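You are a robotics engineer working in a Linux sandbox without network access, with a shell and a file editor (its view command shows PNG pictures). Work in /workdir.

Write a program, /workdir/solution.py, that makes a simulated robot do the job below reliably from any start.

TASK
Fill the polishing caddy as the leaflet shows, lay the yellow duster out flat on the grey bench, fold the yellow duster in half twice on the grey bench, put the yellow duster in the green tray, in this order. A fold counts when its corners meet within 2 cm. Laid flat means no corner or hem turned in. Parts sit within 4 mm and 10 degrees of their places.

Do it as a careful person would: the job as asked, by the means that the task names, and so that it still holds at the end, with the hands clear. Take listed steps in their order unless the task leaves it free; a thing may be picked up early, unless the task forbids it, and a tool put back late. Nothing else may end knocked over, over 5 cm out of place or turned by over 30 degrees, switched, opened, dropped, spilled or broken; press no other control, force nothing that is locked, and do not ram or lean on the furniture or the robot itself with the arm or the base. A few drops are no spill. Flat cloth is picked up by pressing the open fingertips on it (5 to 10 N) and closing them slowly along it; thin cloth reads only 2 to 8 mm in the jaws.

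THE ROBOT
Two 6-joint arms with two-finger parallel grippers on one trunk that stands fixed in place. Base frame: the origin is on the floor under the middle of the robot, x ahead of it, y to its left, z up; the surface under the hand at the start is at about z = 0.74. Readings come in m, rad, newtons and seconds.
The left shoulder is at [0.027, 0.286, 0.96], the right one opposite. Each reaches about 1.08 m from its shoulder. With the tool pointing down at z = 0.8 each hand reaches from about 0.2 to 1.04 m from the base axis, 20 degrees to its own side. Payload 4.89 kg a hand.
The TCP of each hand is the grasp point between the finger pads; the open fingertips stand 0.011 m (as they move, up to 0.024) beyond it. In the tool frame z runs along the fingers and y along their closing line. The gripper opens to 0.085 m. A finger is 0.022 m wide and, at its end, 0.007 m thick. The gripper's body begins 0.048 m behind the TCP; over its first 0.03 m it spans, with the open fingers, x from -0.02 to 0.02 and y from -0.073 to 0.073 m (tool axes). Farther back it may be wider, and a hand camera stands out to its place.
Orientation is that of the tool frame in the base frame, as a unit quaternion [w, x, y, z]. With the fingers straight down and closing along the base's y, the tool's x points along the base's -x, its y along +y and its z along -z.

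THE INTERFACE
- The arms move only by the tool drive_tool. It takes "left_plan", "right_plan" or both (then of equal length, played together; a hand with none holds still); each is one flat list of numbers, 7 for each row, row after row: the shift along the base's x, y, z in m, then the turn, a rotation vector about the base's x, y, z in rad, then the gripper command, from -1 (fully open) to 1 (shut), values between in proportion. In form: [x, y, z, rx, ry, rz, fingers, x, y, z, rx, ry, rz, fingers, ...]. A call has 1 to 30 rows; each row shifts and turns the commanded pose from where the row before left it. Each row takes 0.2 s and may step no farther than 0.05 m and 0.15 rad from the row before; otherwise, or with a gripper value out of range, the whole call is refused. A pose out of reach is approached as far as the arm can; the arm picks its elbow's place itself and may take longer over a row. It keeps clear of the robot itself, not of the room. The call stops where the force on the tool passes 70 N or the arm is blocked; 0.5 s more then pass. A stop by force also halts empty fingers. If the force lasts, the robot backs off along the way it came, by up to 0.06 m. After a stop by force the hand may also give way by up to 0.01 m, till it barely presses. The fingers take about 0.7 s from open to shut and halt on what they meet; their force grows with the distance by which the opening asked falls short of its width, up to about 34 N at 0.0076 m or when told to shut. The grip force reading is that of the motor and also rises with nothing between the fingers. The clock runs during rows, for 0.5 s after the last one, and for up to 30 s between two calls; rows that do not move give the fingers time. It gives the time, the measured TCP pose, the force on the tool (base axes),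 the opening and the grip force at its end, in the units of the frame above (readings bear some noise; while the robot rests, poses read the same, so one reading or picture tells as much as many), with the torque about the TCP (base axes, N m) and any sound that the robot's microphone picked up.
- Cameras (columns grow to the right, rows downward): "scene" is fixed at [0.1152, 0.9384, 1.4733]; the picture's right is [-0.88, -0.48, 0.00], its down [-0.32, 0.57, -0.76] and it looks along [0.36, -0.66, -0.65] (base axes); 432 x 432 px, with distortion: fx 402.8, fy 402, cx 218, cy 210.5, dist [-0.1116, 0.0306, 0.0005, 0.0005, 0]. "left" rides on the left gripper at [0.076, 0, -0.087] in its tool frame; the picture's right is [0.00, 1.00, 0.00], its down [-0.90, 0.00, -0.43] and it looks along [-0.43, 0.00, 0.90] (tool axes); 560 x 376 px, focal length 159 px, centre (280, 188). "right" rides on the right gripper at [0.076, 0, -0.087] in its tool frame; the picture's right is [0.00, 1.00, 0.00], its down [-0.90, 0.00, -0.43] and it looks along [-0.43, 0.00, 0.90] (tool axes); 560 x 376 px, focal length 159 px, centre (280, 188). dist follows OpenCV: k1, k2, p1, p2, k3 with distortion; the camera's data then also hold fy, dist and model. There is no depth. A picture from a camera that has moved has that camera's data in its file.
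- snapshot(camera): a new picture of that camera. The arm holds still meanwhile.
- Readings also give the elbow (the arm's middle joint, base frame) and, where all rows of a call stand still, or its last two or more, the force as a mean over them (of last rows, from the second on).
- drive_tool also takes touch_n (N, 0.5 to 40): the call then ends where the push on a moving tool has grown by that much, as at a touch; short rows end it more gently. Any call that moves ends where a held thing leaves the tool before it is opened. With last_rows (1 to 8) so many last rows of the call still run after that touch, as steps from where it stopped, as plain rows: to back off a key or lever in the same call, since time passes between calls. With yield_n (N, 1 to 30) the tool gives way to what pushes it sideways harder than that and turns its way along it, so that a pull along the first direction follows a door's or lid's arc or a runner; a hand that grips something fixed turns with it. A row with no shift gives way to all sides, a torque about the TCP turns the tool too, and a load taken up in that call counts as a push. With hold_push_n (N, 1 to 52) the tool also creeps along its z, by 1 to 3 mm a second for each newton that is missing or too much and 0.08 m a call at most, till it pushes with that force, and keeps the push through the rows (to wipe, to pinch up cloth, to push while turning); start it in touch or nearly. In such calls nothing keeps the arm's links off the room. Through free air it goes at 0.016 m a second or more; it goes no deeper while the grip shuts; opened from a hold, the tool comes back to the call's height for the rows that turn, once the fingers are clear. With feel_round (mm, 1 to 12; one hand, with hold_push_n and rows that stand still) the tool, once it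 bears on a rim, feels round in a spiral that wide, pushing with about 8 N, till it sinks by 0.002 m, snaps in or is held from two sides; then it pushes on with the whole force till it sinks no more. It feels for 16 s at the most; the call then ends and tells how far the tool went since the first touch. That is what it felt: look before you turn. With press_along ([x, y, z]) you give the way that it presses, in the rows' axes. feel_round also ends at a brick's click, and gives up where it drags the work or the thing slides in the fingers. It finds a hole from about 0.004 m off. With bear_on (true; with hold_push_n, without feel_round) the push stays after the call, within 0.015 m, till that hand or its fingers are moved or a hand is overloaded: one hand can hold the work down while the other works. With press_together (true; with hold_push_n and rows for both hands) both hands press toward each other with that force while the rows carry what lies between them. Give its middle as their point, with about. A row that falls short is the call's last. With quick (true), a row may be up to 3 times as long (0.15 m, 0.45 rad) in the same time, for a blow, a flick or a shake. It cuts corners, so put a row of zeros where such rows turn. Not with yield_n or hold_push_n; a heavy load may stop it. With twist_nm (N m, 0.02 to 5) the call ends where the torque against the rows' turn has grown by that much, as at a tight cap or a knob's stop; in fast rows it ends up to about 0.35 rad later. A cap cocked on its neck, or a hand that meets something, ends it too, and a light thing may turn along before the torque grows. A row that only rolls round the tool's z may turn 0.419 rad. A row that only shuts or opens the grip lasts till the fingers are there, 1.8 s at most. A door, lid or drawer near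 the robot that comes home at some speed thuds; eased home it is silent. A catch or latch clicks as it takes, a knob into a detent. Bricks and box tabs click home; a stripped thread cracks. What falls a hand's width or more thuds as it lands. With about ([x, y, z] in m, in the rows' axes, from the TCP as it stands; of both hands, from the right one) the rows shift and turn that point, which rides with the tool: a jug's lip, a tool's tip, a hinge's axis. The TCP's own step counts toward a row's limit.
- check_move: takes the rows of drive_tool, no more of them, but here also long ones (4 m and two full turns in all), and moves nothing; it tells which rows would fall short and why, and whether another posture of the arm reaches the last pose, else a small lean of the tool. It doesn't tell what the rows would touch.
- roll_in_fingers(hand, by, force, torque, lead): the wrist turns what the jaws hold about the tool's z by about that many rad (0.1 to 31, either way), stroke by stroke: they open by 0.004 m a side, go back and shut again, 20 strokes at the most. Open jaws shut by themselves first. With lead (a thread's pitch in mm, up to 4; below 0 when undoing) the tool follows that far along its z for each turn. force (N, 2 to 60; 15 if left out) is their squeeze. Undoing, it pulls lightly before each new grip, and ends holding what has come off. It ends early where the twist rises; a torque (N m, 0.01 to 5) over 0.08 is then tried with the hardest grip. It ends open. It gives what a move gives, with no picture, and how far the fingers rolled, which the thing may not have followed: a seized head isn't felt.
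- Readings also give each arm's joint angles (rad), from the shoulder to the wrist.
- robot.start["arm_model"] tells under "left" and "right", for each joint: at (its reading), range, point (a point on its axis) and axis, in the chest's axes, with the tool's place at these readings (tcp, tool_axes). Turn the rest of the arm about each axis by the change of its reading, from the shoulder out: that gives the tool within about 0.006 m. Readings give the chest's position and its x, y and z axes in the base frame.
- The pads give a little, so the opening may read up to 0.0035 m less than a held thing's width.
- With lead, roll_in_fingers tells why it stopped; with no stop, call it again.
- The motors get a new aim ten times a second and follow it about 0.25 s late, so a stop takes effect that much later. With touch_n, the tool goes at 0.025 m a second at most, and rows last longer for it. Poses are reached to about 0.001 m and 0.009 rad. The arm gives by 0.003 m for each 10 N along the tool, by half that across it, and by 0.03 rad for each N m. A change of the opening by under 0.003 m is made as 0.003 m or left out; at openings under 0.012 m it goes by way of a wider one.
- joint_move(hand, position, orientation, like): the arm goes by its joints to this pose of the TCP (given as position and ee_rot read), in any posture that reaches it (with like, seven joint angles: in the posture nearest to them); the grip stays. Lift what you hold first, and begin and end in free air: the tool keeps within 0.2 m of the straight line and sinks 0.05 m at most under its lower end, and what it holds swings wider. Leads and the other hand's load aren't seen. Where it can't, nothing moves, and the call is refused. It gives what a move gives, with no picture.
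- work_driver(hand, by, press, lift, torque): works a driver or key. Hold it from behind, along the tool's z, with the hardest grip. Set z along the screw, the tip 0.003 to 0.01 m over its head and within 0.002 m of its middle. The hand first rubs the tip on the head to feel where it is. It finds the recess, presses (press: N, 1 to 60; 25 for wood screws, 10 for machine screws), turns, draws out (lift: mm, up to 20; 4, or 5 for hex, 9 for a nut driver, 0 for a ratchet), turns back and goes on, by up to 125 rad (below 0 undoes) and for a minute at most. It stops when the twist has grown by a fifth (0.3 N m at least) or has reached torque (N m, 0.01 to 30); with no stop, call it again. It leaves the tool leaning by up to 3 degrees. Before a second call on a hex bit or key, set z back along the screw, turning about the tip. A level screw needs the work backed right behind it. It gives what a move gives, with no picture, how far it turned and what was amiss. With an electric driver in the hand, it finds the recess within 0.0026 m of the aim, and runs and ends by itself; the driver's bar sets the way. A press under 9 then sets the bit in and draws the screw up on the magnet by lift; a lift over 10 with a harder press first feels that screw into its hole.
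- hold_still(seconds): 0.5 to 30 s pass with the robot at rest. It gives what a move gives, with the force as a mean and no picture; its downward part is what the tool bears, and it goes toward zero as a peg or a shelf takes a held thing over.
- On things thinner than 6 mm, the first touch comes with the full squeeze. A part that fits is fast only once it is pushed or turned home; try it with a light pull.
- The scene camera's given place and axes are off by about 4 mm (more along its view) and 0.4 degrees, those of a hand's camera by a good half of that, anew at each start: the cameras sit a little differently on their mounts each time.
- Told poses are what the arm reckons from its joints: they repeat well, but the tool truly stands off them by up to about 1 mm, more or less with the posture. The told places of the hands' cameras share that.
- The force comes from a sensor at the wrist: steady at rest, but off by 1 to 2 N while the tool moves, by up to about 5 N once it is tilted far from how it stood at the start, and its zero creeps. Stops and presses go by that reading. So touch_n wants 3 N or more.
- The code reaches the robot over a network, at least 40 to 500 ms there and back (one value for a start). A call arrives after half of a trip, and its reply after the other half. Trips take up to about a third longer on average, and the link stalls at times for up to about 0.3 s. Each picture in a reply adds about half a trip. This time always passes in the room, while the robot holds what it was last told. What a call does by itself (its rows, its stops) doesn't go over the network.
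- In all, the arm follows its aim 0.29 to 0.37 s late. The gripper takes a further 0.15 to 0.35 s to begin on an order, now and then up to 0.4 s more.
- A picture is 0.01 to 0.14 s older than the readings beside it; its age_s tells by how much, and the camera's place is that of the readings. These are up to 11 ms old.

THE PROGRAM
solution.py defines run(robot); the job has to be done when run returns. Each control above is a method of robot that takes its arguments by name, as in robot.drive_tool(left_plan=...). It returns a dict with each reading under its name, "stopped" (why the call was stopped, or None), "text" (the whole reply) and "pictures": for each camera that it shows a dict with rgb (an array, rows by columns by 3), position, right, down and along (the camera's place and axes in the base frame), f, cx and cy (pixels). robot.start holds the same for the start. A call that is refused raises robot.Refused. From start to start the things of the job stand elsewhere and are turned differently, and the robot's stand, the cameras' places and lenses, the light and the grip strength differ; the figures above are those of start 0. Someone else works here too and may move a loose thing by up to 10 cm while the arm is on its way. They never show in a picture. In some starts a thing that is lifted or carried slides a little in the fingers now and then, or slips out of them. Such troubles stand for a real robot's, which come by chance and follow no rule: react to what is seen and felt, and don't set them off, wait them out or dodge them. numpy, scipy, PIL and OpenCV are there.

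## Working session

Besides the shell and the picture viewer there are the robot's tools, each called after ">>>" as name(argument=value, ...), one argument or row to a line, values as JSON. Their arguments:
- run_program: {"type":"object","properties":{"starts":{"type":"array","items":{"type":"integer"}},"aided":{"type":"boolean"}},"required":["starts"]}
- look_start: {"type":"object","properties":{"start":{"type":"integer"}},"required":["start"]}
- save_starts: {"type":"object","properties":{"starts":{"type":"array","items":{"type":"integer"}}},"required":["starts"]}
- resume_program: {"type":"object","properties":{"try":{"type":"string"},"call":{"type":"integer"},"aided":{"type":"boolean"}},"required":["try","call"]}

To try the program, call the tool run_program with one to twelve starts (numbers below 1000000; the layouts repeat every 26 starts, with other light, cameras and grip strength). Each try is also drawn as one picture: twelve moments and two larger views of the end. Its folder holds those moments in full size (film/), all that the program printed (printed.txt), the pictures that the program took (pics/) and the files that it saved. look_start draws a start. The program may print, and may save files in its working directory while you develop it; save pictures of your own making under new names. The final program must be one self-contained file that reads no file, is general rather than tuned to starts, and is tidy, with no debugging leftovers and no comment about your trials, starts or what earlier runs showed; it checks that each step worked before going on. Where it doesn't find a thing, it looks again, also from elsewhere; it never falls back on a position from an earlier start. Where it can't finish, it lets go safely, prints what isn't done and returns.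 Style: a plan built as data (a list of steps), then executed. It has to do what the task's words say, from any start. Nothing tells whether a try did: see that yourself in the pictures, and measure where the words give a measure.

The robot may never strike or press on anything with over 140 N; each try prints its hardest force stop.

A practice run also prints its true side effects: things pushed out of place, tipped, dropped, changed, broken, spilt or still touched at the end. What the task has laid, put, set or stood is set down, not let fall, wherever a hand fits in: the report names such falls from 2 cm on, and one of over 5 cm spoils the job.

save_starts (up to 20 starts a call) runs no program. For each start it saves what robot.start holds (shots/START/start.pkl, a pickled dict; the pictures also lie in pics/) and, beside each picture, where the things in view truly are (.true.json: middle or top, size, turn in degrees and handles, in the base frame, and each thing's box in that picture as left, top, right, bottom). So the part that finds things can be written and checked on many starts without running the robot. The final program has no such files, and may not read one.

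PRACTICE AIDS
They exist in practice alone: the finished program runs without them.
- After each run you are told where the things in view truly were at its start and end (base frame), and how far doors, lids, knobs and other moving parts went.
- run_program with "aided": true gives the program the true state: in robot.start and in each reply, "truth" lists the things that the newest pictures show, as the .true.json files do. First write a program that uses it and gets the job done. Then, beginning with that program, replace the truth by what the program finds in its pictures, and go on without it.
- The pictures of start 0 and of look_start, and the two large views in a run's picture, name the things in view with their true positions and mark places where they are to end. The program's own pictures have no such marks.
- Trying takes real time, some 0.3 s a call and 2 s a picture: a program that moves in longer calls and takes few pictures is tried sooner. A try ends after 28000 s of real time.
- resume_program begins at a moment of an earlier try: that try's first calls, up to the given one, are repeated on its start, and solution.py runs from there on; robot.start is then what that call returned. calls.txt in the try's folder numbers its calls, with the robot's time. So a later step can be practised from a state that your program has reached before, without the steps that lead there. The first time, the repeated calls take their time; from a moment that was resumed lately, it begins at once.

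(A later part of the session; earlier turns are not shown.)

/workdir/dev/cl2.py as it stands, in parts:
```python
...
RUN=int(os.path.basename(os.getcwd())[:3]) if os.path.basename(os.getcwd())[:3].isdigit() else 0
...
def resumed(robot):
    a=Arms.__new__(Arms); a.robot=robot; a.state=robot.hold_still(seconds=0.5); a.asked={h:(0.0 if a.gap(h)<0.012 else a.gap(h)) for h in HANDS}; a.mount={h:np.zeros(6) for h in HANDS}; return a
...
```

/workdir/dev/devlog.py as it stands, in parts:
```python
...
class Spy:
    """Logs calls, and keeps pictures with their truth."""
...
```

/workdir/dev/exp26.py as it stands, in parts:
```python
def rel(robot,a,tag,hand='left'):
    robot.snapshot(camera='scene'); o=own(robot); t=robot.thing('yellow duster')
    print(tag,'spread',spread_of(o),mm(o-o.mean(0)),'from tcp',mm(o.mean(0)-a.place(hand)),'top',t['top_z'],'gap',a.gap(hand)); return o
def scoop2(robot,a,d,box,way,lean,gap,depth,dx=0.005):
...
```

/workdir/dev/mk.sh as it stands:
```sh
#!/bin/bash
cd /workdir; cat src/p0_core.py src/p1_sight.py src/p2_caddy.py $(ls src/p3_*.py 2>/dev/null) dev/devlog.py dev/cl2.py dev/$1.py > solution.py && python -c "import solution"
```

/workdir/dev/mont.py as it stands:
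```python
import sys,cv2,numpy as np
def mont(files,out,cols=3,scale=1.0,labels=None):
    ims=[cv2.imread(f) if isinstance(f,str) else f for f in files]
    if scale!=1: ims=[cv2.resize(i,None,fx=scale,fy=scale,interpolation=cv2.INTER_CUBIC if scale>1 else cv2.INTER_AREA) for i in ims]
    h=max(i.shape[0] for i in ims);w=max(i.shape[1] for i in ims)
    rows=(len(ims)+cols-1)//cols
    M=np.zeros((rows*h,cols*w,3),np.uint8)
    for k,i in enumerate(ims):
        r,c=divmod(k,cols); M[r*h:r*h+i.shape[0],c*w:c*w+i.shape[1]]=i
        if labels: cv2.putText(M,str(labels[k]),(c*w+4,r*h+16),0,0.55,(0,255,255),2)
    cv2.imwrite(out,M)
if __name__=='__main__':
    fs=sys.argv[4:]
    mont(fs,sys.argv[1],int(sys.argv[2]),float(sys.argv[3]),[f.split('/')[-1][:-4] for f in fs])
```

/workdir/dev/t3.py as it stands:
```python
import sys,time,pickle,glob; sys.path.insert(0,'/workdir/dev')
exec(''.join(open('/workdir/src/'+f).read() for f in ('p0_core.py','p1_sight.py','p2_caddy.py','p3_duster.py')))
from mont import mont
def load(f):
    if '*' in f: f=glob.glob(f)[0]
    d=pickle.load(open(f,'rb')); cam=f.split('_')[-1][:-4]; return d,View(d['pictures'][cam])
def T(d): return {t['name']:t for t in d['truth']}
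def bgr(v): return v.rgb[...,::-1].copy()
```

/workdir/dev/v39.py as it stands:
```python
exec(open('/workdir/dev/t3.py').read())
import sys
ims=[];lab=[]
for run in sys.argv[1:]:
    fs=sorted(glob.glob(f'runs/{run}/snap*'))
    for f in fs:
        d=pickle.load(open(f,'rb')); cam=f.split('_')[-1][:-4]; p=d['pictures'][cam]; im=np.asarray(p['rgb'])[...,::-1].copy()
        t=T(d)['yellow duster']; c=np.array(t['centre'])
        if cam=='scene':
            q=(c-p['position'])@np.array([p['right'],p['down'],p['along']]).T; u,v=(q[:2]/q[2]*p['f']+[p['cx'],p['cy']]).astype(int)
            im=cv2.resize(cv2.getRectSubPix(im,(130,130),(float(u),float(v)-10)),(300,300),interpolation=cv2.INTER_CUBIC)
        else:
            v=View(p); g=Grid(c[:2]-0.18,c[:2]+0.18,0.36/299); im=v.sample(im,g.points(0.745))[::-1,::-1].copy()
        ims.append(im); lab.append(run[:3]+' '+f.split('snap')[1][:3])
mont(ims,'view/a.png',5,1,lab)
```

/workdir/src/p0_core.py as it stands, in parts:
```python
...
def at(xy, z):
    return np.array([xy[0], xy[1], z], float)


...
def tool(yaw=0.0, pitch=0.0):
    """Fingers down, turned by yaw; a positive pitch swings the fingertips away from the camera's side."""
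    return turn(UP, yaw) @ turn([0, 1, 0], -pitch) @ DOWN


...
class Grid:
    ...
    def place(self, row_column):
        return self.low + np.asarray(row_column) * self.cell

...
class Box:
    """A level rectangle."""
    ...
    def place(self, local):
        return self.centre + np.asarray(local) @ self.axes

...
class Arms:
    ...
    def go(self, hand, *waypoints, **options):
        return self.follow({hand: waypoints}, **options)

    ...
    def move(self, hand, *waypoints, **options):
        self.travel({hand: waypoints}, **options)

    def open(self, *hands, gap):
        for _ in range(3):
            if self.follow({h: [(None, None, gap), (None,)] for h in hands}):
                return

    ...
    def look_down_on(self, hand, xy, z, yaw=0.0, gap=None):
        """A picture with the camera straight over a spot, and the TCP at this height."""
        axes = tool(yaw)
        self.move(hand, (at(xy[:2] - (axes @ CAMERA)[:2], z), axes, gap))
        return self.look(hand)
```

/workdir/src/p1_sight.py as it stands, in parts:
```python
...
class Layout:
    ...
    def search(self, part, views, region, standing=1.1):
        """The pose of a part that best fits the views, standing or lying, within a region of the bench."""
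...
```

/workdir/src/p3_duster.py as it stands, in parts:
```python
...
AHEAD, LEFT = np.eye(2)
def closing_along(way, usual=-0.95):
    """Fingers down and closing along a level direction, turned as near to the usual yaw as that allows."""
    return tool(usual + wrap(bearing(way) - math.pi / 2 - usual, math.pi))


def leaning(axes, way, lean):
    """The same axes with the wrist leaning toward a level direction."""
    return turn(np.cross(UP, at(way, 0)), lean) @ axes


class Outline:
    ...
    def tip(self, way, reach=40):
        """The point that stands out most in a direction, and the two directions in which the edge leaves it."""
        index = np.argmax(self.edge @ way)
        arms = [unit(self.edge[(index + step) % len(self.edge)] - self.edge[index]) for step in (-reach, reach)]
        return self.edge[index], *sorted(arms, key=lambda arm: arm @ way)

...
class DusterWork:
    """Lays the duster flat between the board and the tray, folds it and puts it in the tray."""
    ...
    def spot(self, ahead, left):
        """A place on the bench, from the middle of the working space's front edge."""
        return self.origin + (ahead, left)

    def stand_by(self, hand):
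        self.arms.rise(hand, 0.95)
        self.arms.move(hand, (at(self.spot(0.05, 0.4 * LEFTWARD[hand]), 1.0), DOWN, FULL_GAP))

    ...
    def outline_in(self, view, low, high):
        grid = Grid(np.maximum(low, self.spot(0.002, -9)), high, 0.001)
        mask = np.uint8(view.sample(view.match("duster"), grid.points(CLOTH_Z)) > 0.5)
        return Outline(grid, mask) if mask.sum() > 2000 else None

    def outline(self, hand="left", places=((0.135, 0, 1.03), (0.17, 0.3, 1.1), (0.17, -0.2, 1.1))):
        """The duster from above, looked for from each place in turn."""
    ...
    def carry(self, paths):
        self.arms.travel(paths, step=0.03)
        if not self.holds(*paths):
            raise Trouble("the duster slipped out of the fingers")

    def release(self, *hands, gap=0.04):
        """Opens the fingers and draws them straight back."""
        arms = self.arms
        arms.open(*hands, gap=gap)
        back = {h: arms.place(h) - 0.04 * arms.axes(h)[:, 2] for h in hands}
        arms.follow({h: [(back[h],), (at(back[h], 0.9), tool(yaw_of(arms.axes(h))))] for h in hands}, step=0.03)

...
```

>>> resume_program(
  try="041_start11",
  call=210,
  aided=true,
)

```text
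start 11: the program ran to its end; ended at 499 s after 31 calls; force stops 0; side effects: none; picture: runs/063_start11/film.png
truly, at the start (base frame, m): green wax tin middle [0.564, -0.113, 0.767], turned 115.0 degrees; steel wool roll middle [0.527, -0.213, 0.773], turned -90.0 degrees; red touch-up pot middle [0.505, -0.281, 0.769], turned 140.0 degrees; cream touch-up pot middle [0.5, -0.404, 0.756], turned -1.0 degrees; blue polish bottle middle [0.635, -0.171, 0.797], turned -71.0 degrees; orange oil bottle middle [0.572, -0.361, 0.795], turned 58.0 degrees; round dusting brush middle [0.61, -0.31, 0.801], turned -90.0 degrees; yellow duster middle [0.645, 0.101, 0.762], its own corners [[0.706, 0.128, 0.744], [0.728, 0.044, 0.742], [0.65, 0.128, 0.789], [0.571, 0.176, 0.746]], 20% lying open; grey bench top [0.845, 0.1, 0.74], turned -90.0 degrees; duster tray top [0.655, 0.464, 0.744], turned -92.0 degrees; caddy board middle [0.655, -0.23, 0.751], turned -90.0 degrees; polishing caddy middle [0.74, -0.23, 0.761], turned -90.0 degrees
truly, at the end (base frame, m): green wax tin middle [0.564, -0.113, 0.767], turned 115.0 degrees; steel wool roll middle [0.527, -0.213, 0.773], turned -90.0 degrees; red touch-up pot middle [0.505, -0.281, 0.769], turned 140.0 degrees; cream touch-up pot middle [0.5, -0.404, 0.756], turned -1.0 degrees; blue polish bottle middle [0.635, -0.171, 0.797], turned -71.0 degrees; orange oil bottle middle [0.572, -0.361, 0.795], turned 58.0 degrees; round dusting brush middle [0.61, -0.31, 0.801], turned -90.0 degrees; yellow duster middle [0.664, 0.45, 0.748], its own corners [[0.735, 0.383, 0.757], [0.736, 0.392, 0.76], [0.737, 0.363, 0.745], [0.737, 0.364, 0.751]], 27% lying open; grey bench top [0.845, 0.1, 0.74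], turned -90.0 degrees; duster tray top [0.655, 0.465, 0.744], turned -92.0 degrees; green tray middle [0.655, 0.465, 0.751], turned -92.0 degrees; caddy board middle [0.655, -0.23, 0.751], turned -90.0 degrees; teal painting t-shirt middle [0.851, 0.687, 0.771], its own corners (two of the hem, then the upper outer ends) [[0.817, 0.674, 0.747], [0.844, 0.671, 0.741], [0.908, 0.602, 0.741], [0.823, 0.789, 0.741]], the middle of its top edge [0.894, 0.705, 0.742], 21% lying open; polishing caddy middle [0.74, -0.23, 0.761], turned -90.0 degrees
D
start spread 21 [[-4, -3, 3], [-2, 7, 9], [2, -2, -10], [2, 0, -3]] from tcp [5, -102, -280] top 0.763 gap 0.0851
tight spread 21 [[-3, -4, 3], [-2, 6, 9], [2, -3, -10], [2, -1, -3]] from tcp [75, -143, -42] top 0.784 gap 0.0024
rim spread 32 [[-1, 6, 2], [0, 15, 8], [0, -11, -10], [-1, -9, -2]] from tcp [65, -137, -74] top 0.813 gap 0.0024
in spread 33 [[-1, 7, 4], [0, 16, 8], [1, -13, -8], [1, -11, -2]] from tcp [71, -158, -25] top 0.767 gap 0.0029
end spread 33 [[-1, 8, 4], [0, 17, 7], [1, -12, -8], [1, -11, -2]] from tcp [70, -181, -145] top 0.767 gap 0.0216
```

```bash
cd /workdir; python dev/v39.py 062_start11 063_start11
```

```text
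(no output)
```

View /workdir/view/a.png

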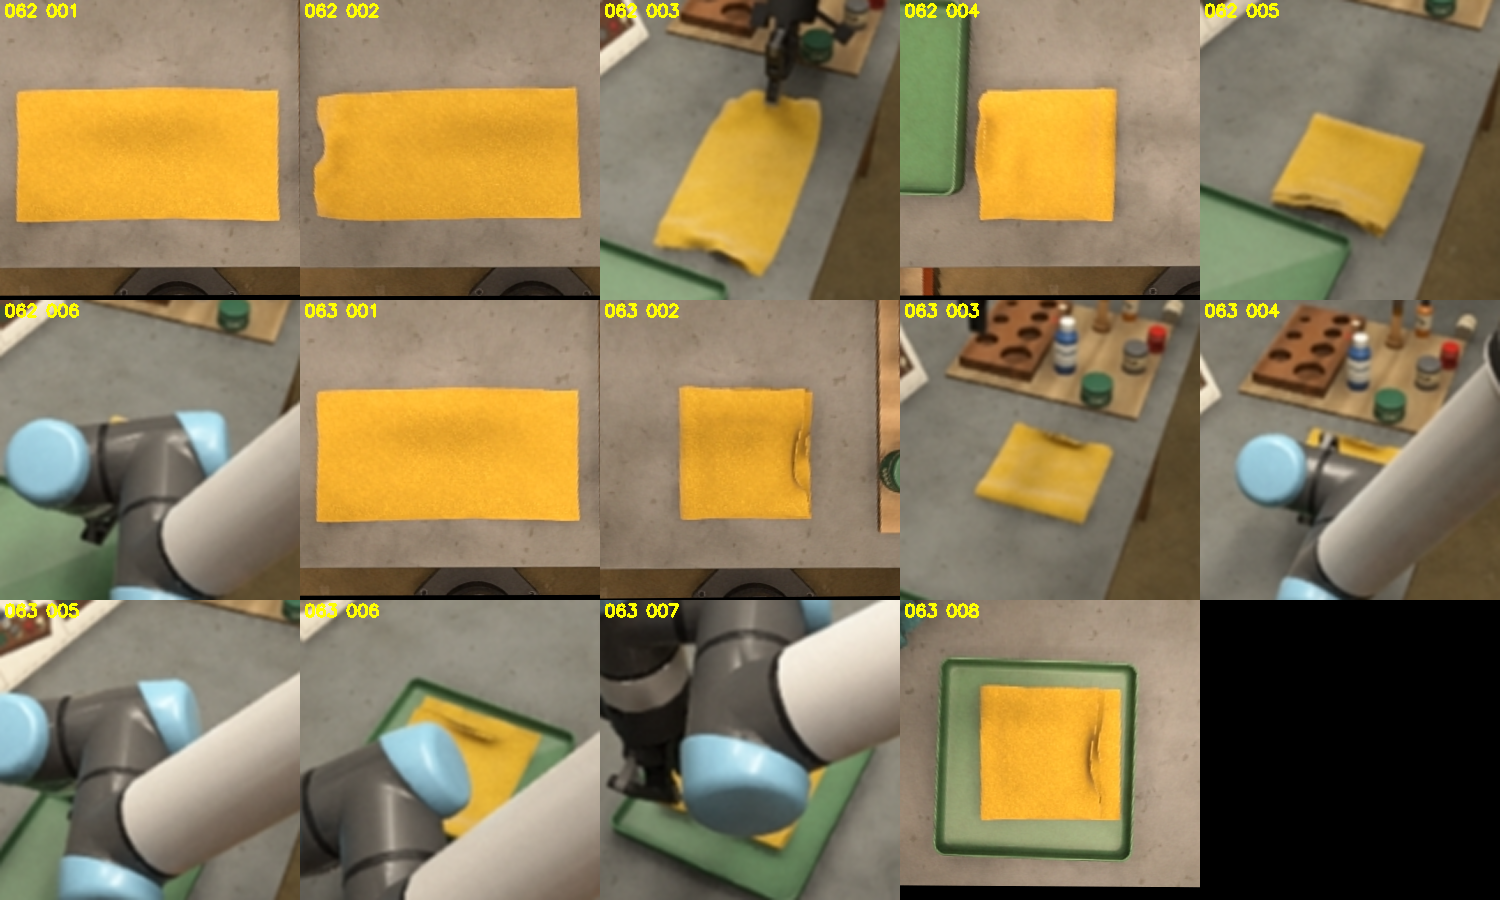

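```bash
cd /workdir; ls runs | tail -3; cat > dev/exp27.py <<'EOF'
exec(open('/workdir/dev/exp26.py').read().split('def run')[0])
def run(robot):
    robot=Spy(robot); a=resumed(robot); d=DusterWork(a,None); h='left'
    d.origin=np.array([0.445,0.097])
    V=(RUN-64)%2; print(V)
    d.stand_by('left')
    a.move('right',((0.575,-0.074,0.9),tool(math.pi/2),0.0),((0.575,-0.074,0.782),)); a.go('right',((0.575,-0.15,0.782),),step=0.02); d.stand_by('right')
    box=d.outline().box; w=box.axes[1]; s=-1
    scoop2(robot,a,d,box,-w,0.6,0.045,0.016)
    prof=[(0.12,0.83,0.3),(0.07,0.88,0.0),(0.0,0.89,-0.3),(-0.06,0.868,-0.6),(-0.115,0.825,-0.8),(-0.139,0.777,-0.8)]
    d.carry({h:[(at(box.place((0.005,s*y)),z),leaning(closing_along(w),w,s*l)) for y,z,l in prof]})
    d.release(h,gap=0.022)
    box=d.outline().box; way=box.axes[1]; rel(robot,a,'start')
    scoop2(robot,a,d,box,way,0.6,0.055,0.016,dx=(0.005,0.03)[V])
    tray=Box((0.655,0.464),math.radians(-2),(0.23,0.23)); dx=(0.008,0.033)[V]
    axes = leaning(closing_along(tray.axes[1]), tray.axes[1], 0.6)
    d.carry({h:[(at(a.place("left"), 0.83),),(at(tray.place((dx,-0.115)),0.84),axes)]}); rel(robot,a,'rim')
    d.carry({h:[(at(tray.place((dx,r)),z),axes) for r,z in ((0.0, 0.825), (0.068, 0.81), (0.068, 0.777))]}); rel(robot,a,'in')
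    d.release(h,gap=0.022); rel(robot,a,'end'); a.look_down_on(h,tray.centre,1.0)
EOF
python - <<'EOF'
s=open('/workdir/dev/exp27.py').read()
pre=open('/workdir/dev/exp26.py').read().split('def run')[0]
open('/workdir/dev/exp27.py','w').write(pre+s.split('\n',1)[1])
EOF
bash dev/mk.sh exp27
```

```text
061_start11
062_start11
063_start11
```

>>> resume_program(
  try="041_start11",
  call=210,
  aided=true,
)

```text
start 11: the program ran to its end; ended at 514 s after 36 calls; force stops 0; side effects: none; picture: runs/064_start11/film.png
truly, at the start (base frame, m): green wax tin middle [0.564, -0.113, 0.767], turned 115.0 degrees; steel wool roll middle [0.527, -0.213, 0.773], turned -90.0 degrees; red touch-up pot middle [0.505, -0.281, 0.769], turned 140.0 degrees; cream touch-up pot middle [0.5, -0.404, 0.756], turned -1.0 degrees; blue polish bottle middle [0.635, -0.171, 0.797], turned -71.0 degrees; orange oil bottle middle [0.572, -0.361, 0.795], turned 58.0 degrees; round dusting brush middle [0.61, -0.31, 0.801], turned -90.0 degrees; yellow duster middle [0.645, 0.101, 0.762], its own corners [[0.706, 0.128, 0.744], [0.728, 0.044, 0.742], [0.65, 0.128, 0.789], [0.571, 0.176, 0.746]], 20% lying open; grey bench top [0.845, 0.1, 0.74], turned -90.0 degrees; duster tray top [0.655, 0.464, 0.744], turned -92.0 degrees; caddy board middle [0.655, -0.23, 0.751], turned -90.0 degrees; polishing caddy middle [0.74, -0.23, 0.761], turned -90.0 degrees
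truly, at the end (base frame, m): green wax tin middle [0.548, -0.179, 0.767], turned 81.0 degrees; steel wool roll middle [0.523, -0.219, 0.773], turned -91.0 degrees; red touch-up pot middle [0.505, -0.281, 0.769], turned 140.0 degrees; cream touch-up pot middle [0.5, -0.404, 0.756], turned -1.0 degrees; blue polish bottle middle [0.635, -0.171, 0.797], turned -69.0 degrees; orange oil bottle middle [0.572, -0.361, 0.795], turned 58.0 degrees; round dusting brush middle [0.61, -0.31, 0.801], turned -90.0 degrees; yellow duster middle [0.651, 0.459, 0.753], its own corners [[0.723, 0.549, 0.745], [0.719, 0.55, 0.745], [0.757, 0.358, 0.748], [0.687, 0.488, 0.757]], 33% lying open; grey bench top [0.845, 0.1, 0.74], turned -90.0 degrees; duster tray top [0.655, 0.464, 0.744], turned -92.0 degrees; green tray middle [0.655, 0.464, 0.751], turned -92.0 degrees; caddy board middle [0.655, -0.23, 0.751], turned -90.0 degrees; teal painting t-shirt middle [0.851, 0.687, 0.771], its own corners (two of the hem, then the upper outer ends) [[0.817, 0.674, 0.747], [0.844, 0.671, 0.741], [0.908, 0.602, 0.741], [0.823, 0.789, 0.741]], the middle of its top edge [0.894, 0.705, 0.742], 21% lying open; polishing caddy middle [0.74, -0.23, 0.761], turned -90.0 degrees
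0
tight spread 313 [[10, 154, 0], [7, 156, 0], [-2, -156, 0], [-13, -154, 1]] from tcp [64, 132, -47] top 0.774 gap 0.002
start spread 180 [[-2, 60, -6], [-6, 63, -7], [46, -109, -7], [-37, -13, 21]] from tcp [8, 92, -282] top 0.779 gap 0.0851
tight spread 178 [[-4, 56, 6], [-12, 56, 0], [54, -108, -17], [-39, -5, 11]] from tcp [55, -41, -31] top 0.788 gap 0.0059
rim spread 180 [[3, 55, 20], [-4, 54, 12], [37, -104, -57], [-36, -5, 23]] from tcp [48, -42, -43] top 0.836 gap 0.0059
in spread 191 [[1, 60, -3], [-6, 61, -7], [42, -124, -6], [-38, 4, 14]] from tcp [49, -49, -24] top 0.781 gap 0.0059
end spread 196 [[1, 63, -4], [-3, 64, -4], [35, -128, -1], [-34, 2, 8]] from tcp [55, -68, -151] top 0.781 gap 0.022
```

```bash
cd /workdir; python dev/v39.py 064_start11
```

```text
(no output)
```

View /workdir/view/a.png

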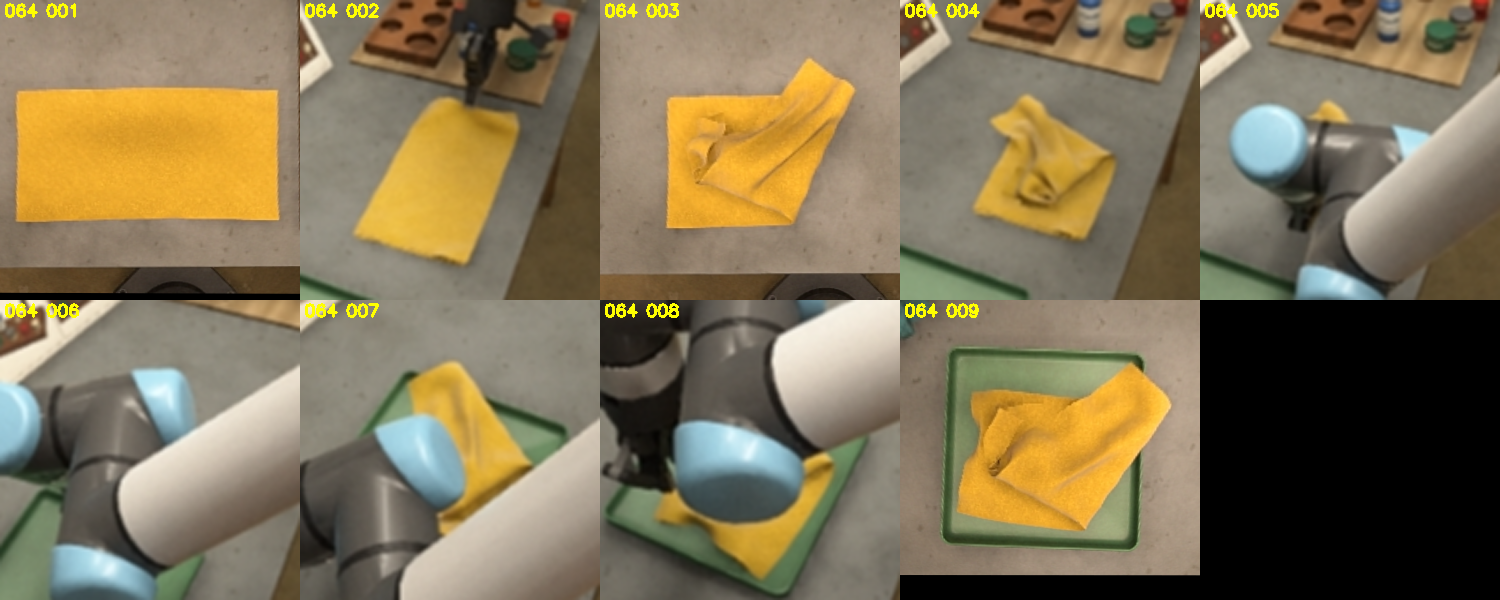

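```bash
cd /workdir; python - <<'EOF'
exec(open('dev/t3.py').read())
import re
for run in sorted(glob.glob('runs/041_*')):
    L=open(run+'/log.txt').read().split('\n'); org=None
    for l in L:
        if l.strip().startswith('origin'): org=np.array(eval(l.split('origin')[1]))
    for i,l in enumerate(L):
        if '!! take_tip' in l and 'near' in l:
            k=[re.search(r' snap(\d+)',x).group(1) for x in L[:i] if ' snap0' in x or ' snap1' in x][-1]
            d,v=load(f'{run}/snap{k}*'); w=DusterWork(None,None); w.origin=org
            s=w.outline_in(v,w.spot(0,-0.42),w.spot(0.375,0.42)); tip,al,ac=s.tip(AHEAD)
            print(run,k,v.place.round(2),'right',(np.array(d['right_position'][:2])-org).round(3),'left',(np.array(d['left_position'][:2])-org).round(3),'tip',(tip-org).round(3),al.round(2),ac.round(2),'share',round(s.share,2))
EOF
grep -h "tip" runs/041_start0/log.txt | head -5; python - <<'EOF'
import pickle
d=pickle.load(open('/workdir/shots/0/start.pkl','rb'))
for j in d['arm_model']['left']['joints'] if 'joints' in d['arm_model']['left'] else d['arm_model']['left'].items(): print(j)
EOF
```

```text
runs/041_start0 025 [0.53 0.2  1.12] right [ 0.035 -0.152] left [0.211 0.001] tip [ 0.175 -0.075] [-0.85 -0.53] [-0.48  0.88] share 0.33
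runs/041_start0 037 [0.53 0.19 1.12] right [ 0.036 -0.117] left [0.211 0.   ] tip [ 0.122 -0.012] [-0.22 -0.98] [-0.04  1.  ] share 0.22
runs/041_start0 047 [0.53 0.19 1.12] right [ 0.035 -0.151] left [0.211 0.001] tip [ 0.15 -0.02] [-0.6 -0.8] [-0.02  1.  ] share 0.31
runs/041_start0 071 [0.53 0.19 1.12] right [ 0.035 -0.128] left [0.211 0.001] tip [ 0.195 -0.031] [-0.32 -0.95] [-0.06  1.  ] share 0.41
runs/041_start11 028 [0.58 0.1  1.12] right [ 0.035 -0.181] left [ 0.211 -0.   ] tip [ 0.159 -0.066] [-0.81 -0.59] [-0.54  0.84] share 0.26
runs/041_start7 024 [0.53 0.19 1.12] right [ 0.035 -0.147] left [0.211 0.001] tip [0.123 0.012] [-0.2  -0.98] [-0.07  1.  ] share 0.32
runs/041_start9 038 [0.53 0.25 1.12] right [ 0.036 -0.141] left [0.211 0.001] tip [ 0.132 -0.059] [-0.05 -1.  ] [0. 1.] share 0.32
runs/041_start9 065 [0.53 0.25 1.12] right [ 0.036 -0.165] left [0.212 0.001] tip [ 0.098 -0.045] [-0.24 -0.97] [-0.2   0.98] share 0.2
   > take_tip
   > take_tip
   > take_tip
   !! take_tip the corner lies too near the other hand
   > take_tip
('at', [0.24016, 0.08779, 0.0, 1.66976, 1.75632, 1.5701, 0.23928])
('range', [[-2.96706, 2.96706], [-1.65806, 1.95477], [0.0, 0.0], [0.03491, 2.86234], [-1.15192, 4.76475], [-2.96706, 2.96706], [-3.05433, 3.05433]])
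('point', [[0.06, 0.42, 0.0], [0.0272, 0.286, 0.0], [0.0272, 0.286, 0.0], [0.0945, 0.4043, 0.4234], [0.4686, 0.3127, 0.3506], [0.4384, 0.1894, 0.3506], [0.5354, 0.1655, 0.2505]])
('axis', [[0.0, 0.0, -1.0], [0.2379, 0.9713, 0.0], [0.0, 0.0, 0.0], [0.2379, 0.9713, 0.0], [-0.2379, -0.9713, 0.0], [0.9713, -0.2379, -0.001], [0.0012, 0.0004, 1.0]])
('slides', [False, False, False, False, False, False, False])
('tcp', [0.5353, 0.1655, 0.1085])
('tool_axes', [[-1.0, 0.0009, 0.0012], [0.0009, 1.0, -0.0004], [-0.0012, -0.0004, -1.0]])
```

```bash
cd /workdir; python dev/story.py 27 041_start0 041_start9
```

```text
041_start0 (015:0.26) |UNCOVER_HEM (016:0.26) pinch 0.0016 H=0.405 H=0.357 H=0.365 H=0.357 H=0.391 (022:0.25) pinch False 0.0016 0.0005 (023:0.27) pinch 0.0016 0.0031 S=0.303 (024:0.4) (025:0.4) !! take_tip the corner lies too near the other hand |LET_GO (026:0.18) |UNCOVER_HEM (027:0.18) pinch 0.0029 H=0.289 H=0.275 H=0.261 H=0.277 H=0.279 (033:0.35) pinch 0.0029 0.0023 S=0.231 (034:0.21) (035:0.21) pinch 0.0039 0.0023 S=0.234 (036:0.3) (037:0.3) !! take_tip the corner lies too near the other hand |LET_GO (038:0.23) |UNCOVER_HEM (039:0.23) pinch 0.0023 H=0.389 H=0.355 H=0.329 H=0.339 H=0.385 (045:0.3) pinch 0.0023 0.0031 S=0.301 (046:0.35) (047:0.35) !! take_tip the corner lies too near the other hand |LET_GO (048:0.23) |UNCOVER_HEM (049:0.23) pinch 0.0023 H=0.275 H=0.313 H=0.357 H=0.379 H=0.343 (055:0.28) pinch 0.0023 0.0021 S=0.316 (056:0.42) (057:0.42) pinch 0.0023 0.0021 S=0.198 (058:0.5) (059:0.5) pinch 0.0021 0.0021 S=0.294 (060:0.29) (061:0.29) pinch 0.0021 0.0021 H=0.243 H=0.279 H=0.283 H=0.299 H=0.287 (067:0.34) pinch 0.0021 0.0023 S=0.355 (068:0.42) (069:0.42) pinch 0.0023 0.0023 S=0.256 (070:0.45) (071:0.45) !! take_tip the corner lies too near the other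 hand |LET_GO (072:0.25) |UNCOVER_HEM (073:0.25) pinch 0.0039 H=0.319 H=0.339 H=0.359 H=0.319 H=0.337 (079:0.21) pinch 0.0029 0.0023 S=0.340 (080:0.49) (081:0.49) pinch 0.0023 0.0023 S=0.236 (082:0.67) (083:0.67) |SHAKE_OUT pinch 0.0029 0.0023 S=0.289 (084:0.74) (085:0.99) |SHAKE_OUT pinch 0.0023 0.0023 S=0.274 (086:0.76) (087:1.0) (088:1.0) (089:1.0) |SHAKE_OUT pinch 0.0023 0.0023 S=0.287 (090:0.76) (091:1.0) (092:1.0) |SHAKE_OUT pinch 0.0023 0.0023 S=0.288 (093:0.76) (094:1.0) (095:1.0) (096:1.0) |SHAKE_OUT pinch 0.0023 0.0023 S=0.290 (097:0.77) (098:1.0) (099:1.0) |SHAKE_OUT pinch 0.0023 0.0023 S=0.286 (100:0.77) (101:1.0) (102:1.0) (103:1.0) |SHAKE_OUT pinch 0.0023 0.0023 S=0.290 (104:0.78) 

041_start9 |SLIDE_TRAY (017:0.32) |UNCOVER_HEM (018:0.32) pinch 0.0026 H=0.369 H=0.385 H=0.359 H=0.343 H=0.353 (024:0.3) pinch 0.0026 0.0026 S=0.345 (025:0.54) (026:0.54) pinch 0.0026 0.0026 S=0.320 (027:0.52) (028:0.52) pinch 0.0026 0.0026 S=0.339 (029:0.27) (030:0.27) pinch 0.0077 0.0026 H=0.247 H=0.263 H=0.279 H=0.277 H=0.279 (036:0.34) pinch 0.0035 0.0026 S=0.282 (037:0.37) (038:0.37) !! take_tip the corner lies too near the other hand |LET_GO (039:0.21) |UNCOVER_HEM (040:0.21) pinch 0.0032 H=0.285 H=0.283 H=0.289 H=0.287 H=0.293 (046:0.29) pinch 0.0029 0.0019 S=0.341 (047:0.38) (048:0.38) pinch 0.0038 0.0016 S=0.291 (049:0.6) (050:0.6) pinch False 0.0 0.0016 (051:0.6) pinch 0.0019 0.0016 S=0.212 (052:0.58) (053:0.58) pinch 0.0026 0.0016 H=0.267 H=0.307 H=0.307 H=0.291 H=0.341 (059:0.4) pinch 0.0026 0.0026 S=0.309 (060:0.39) (061:0.39) pinch 0.0026 0.0026 S=0.275 (062:0.22) (063:0.22) pinch 0.0045 0.0026 S=0.330 (064:0.22) (065:0.22) !! take_tip the corner lies too near the other hand |LET_GO (066:0.19) |UNCOVER_HEM (067:0.19) pinch 0.0026 H=0.363 H=0.361 H=0.341 H=0.369 H=0.367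 (073:0.28) pinch 0.0019 0.0026 S=0.369 (074:0.42) (075:0.42) pinch 0.0029 0.0026 S=0.223 (076:0.46) (077:0.46) pinch 0.0029 0.0026 S=0.351 (078:0.36) (079:0.36) pinch 0.0026 0.0026 H=0.347 H=0.383 H=0.373 H=0.349 H=0.319 (085:0.32) pinch 0.0026 0.0029 S=0.373 (086:0.44) (087:0.44) pinch 0.0026 0.0029 S=0.275 (088:0.65) (089:0.65) |SHAKE_OUT pinch 0.0026 0.0026 S=0.290 (090:0.76) (091:0.99) |SHAKE_OUT pinch 0.0026 0.0029 S=0.287 (092:0.76) (093:1.0) (094:1.0) (095:1.0) (096:1.0) (097:1.0) |FOLD_ONCE (098:1.0) pinch 0.0026 0.0026 (099:0.51) |FOLD_AGAIN (100:0.51) pinch 0.0032 (101:0.24) !! fold_again the second fold is not even |LET_GO |PUT_IN_TRAY (104:0.24) (107:0.27) !! check_tray the duster has not stayed folded !! put_in_tray the duster has not stayed folded |LET_GO |SLIDE_TRAY 
```

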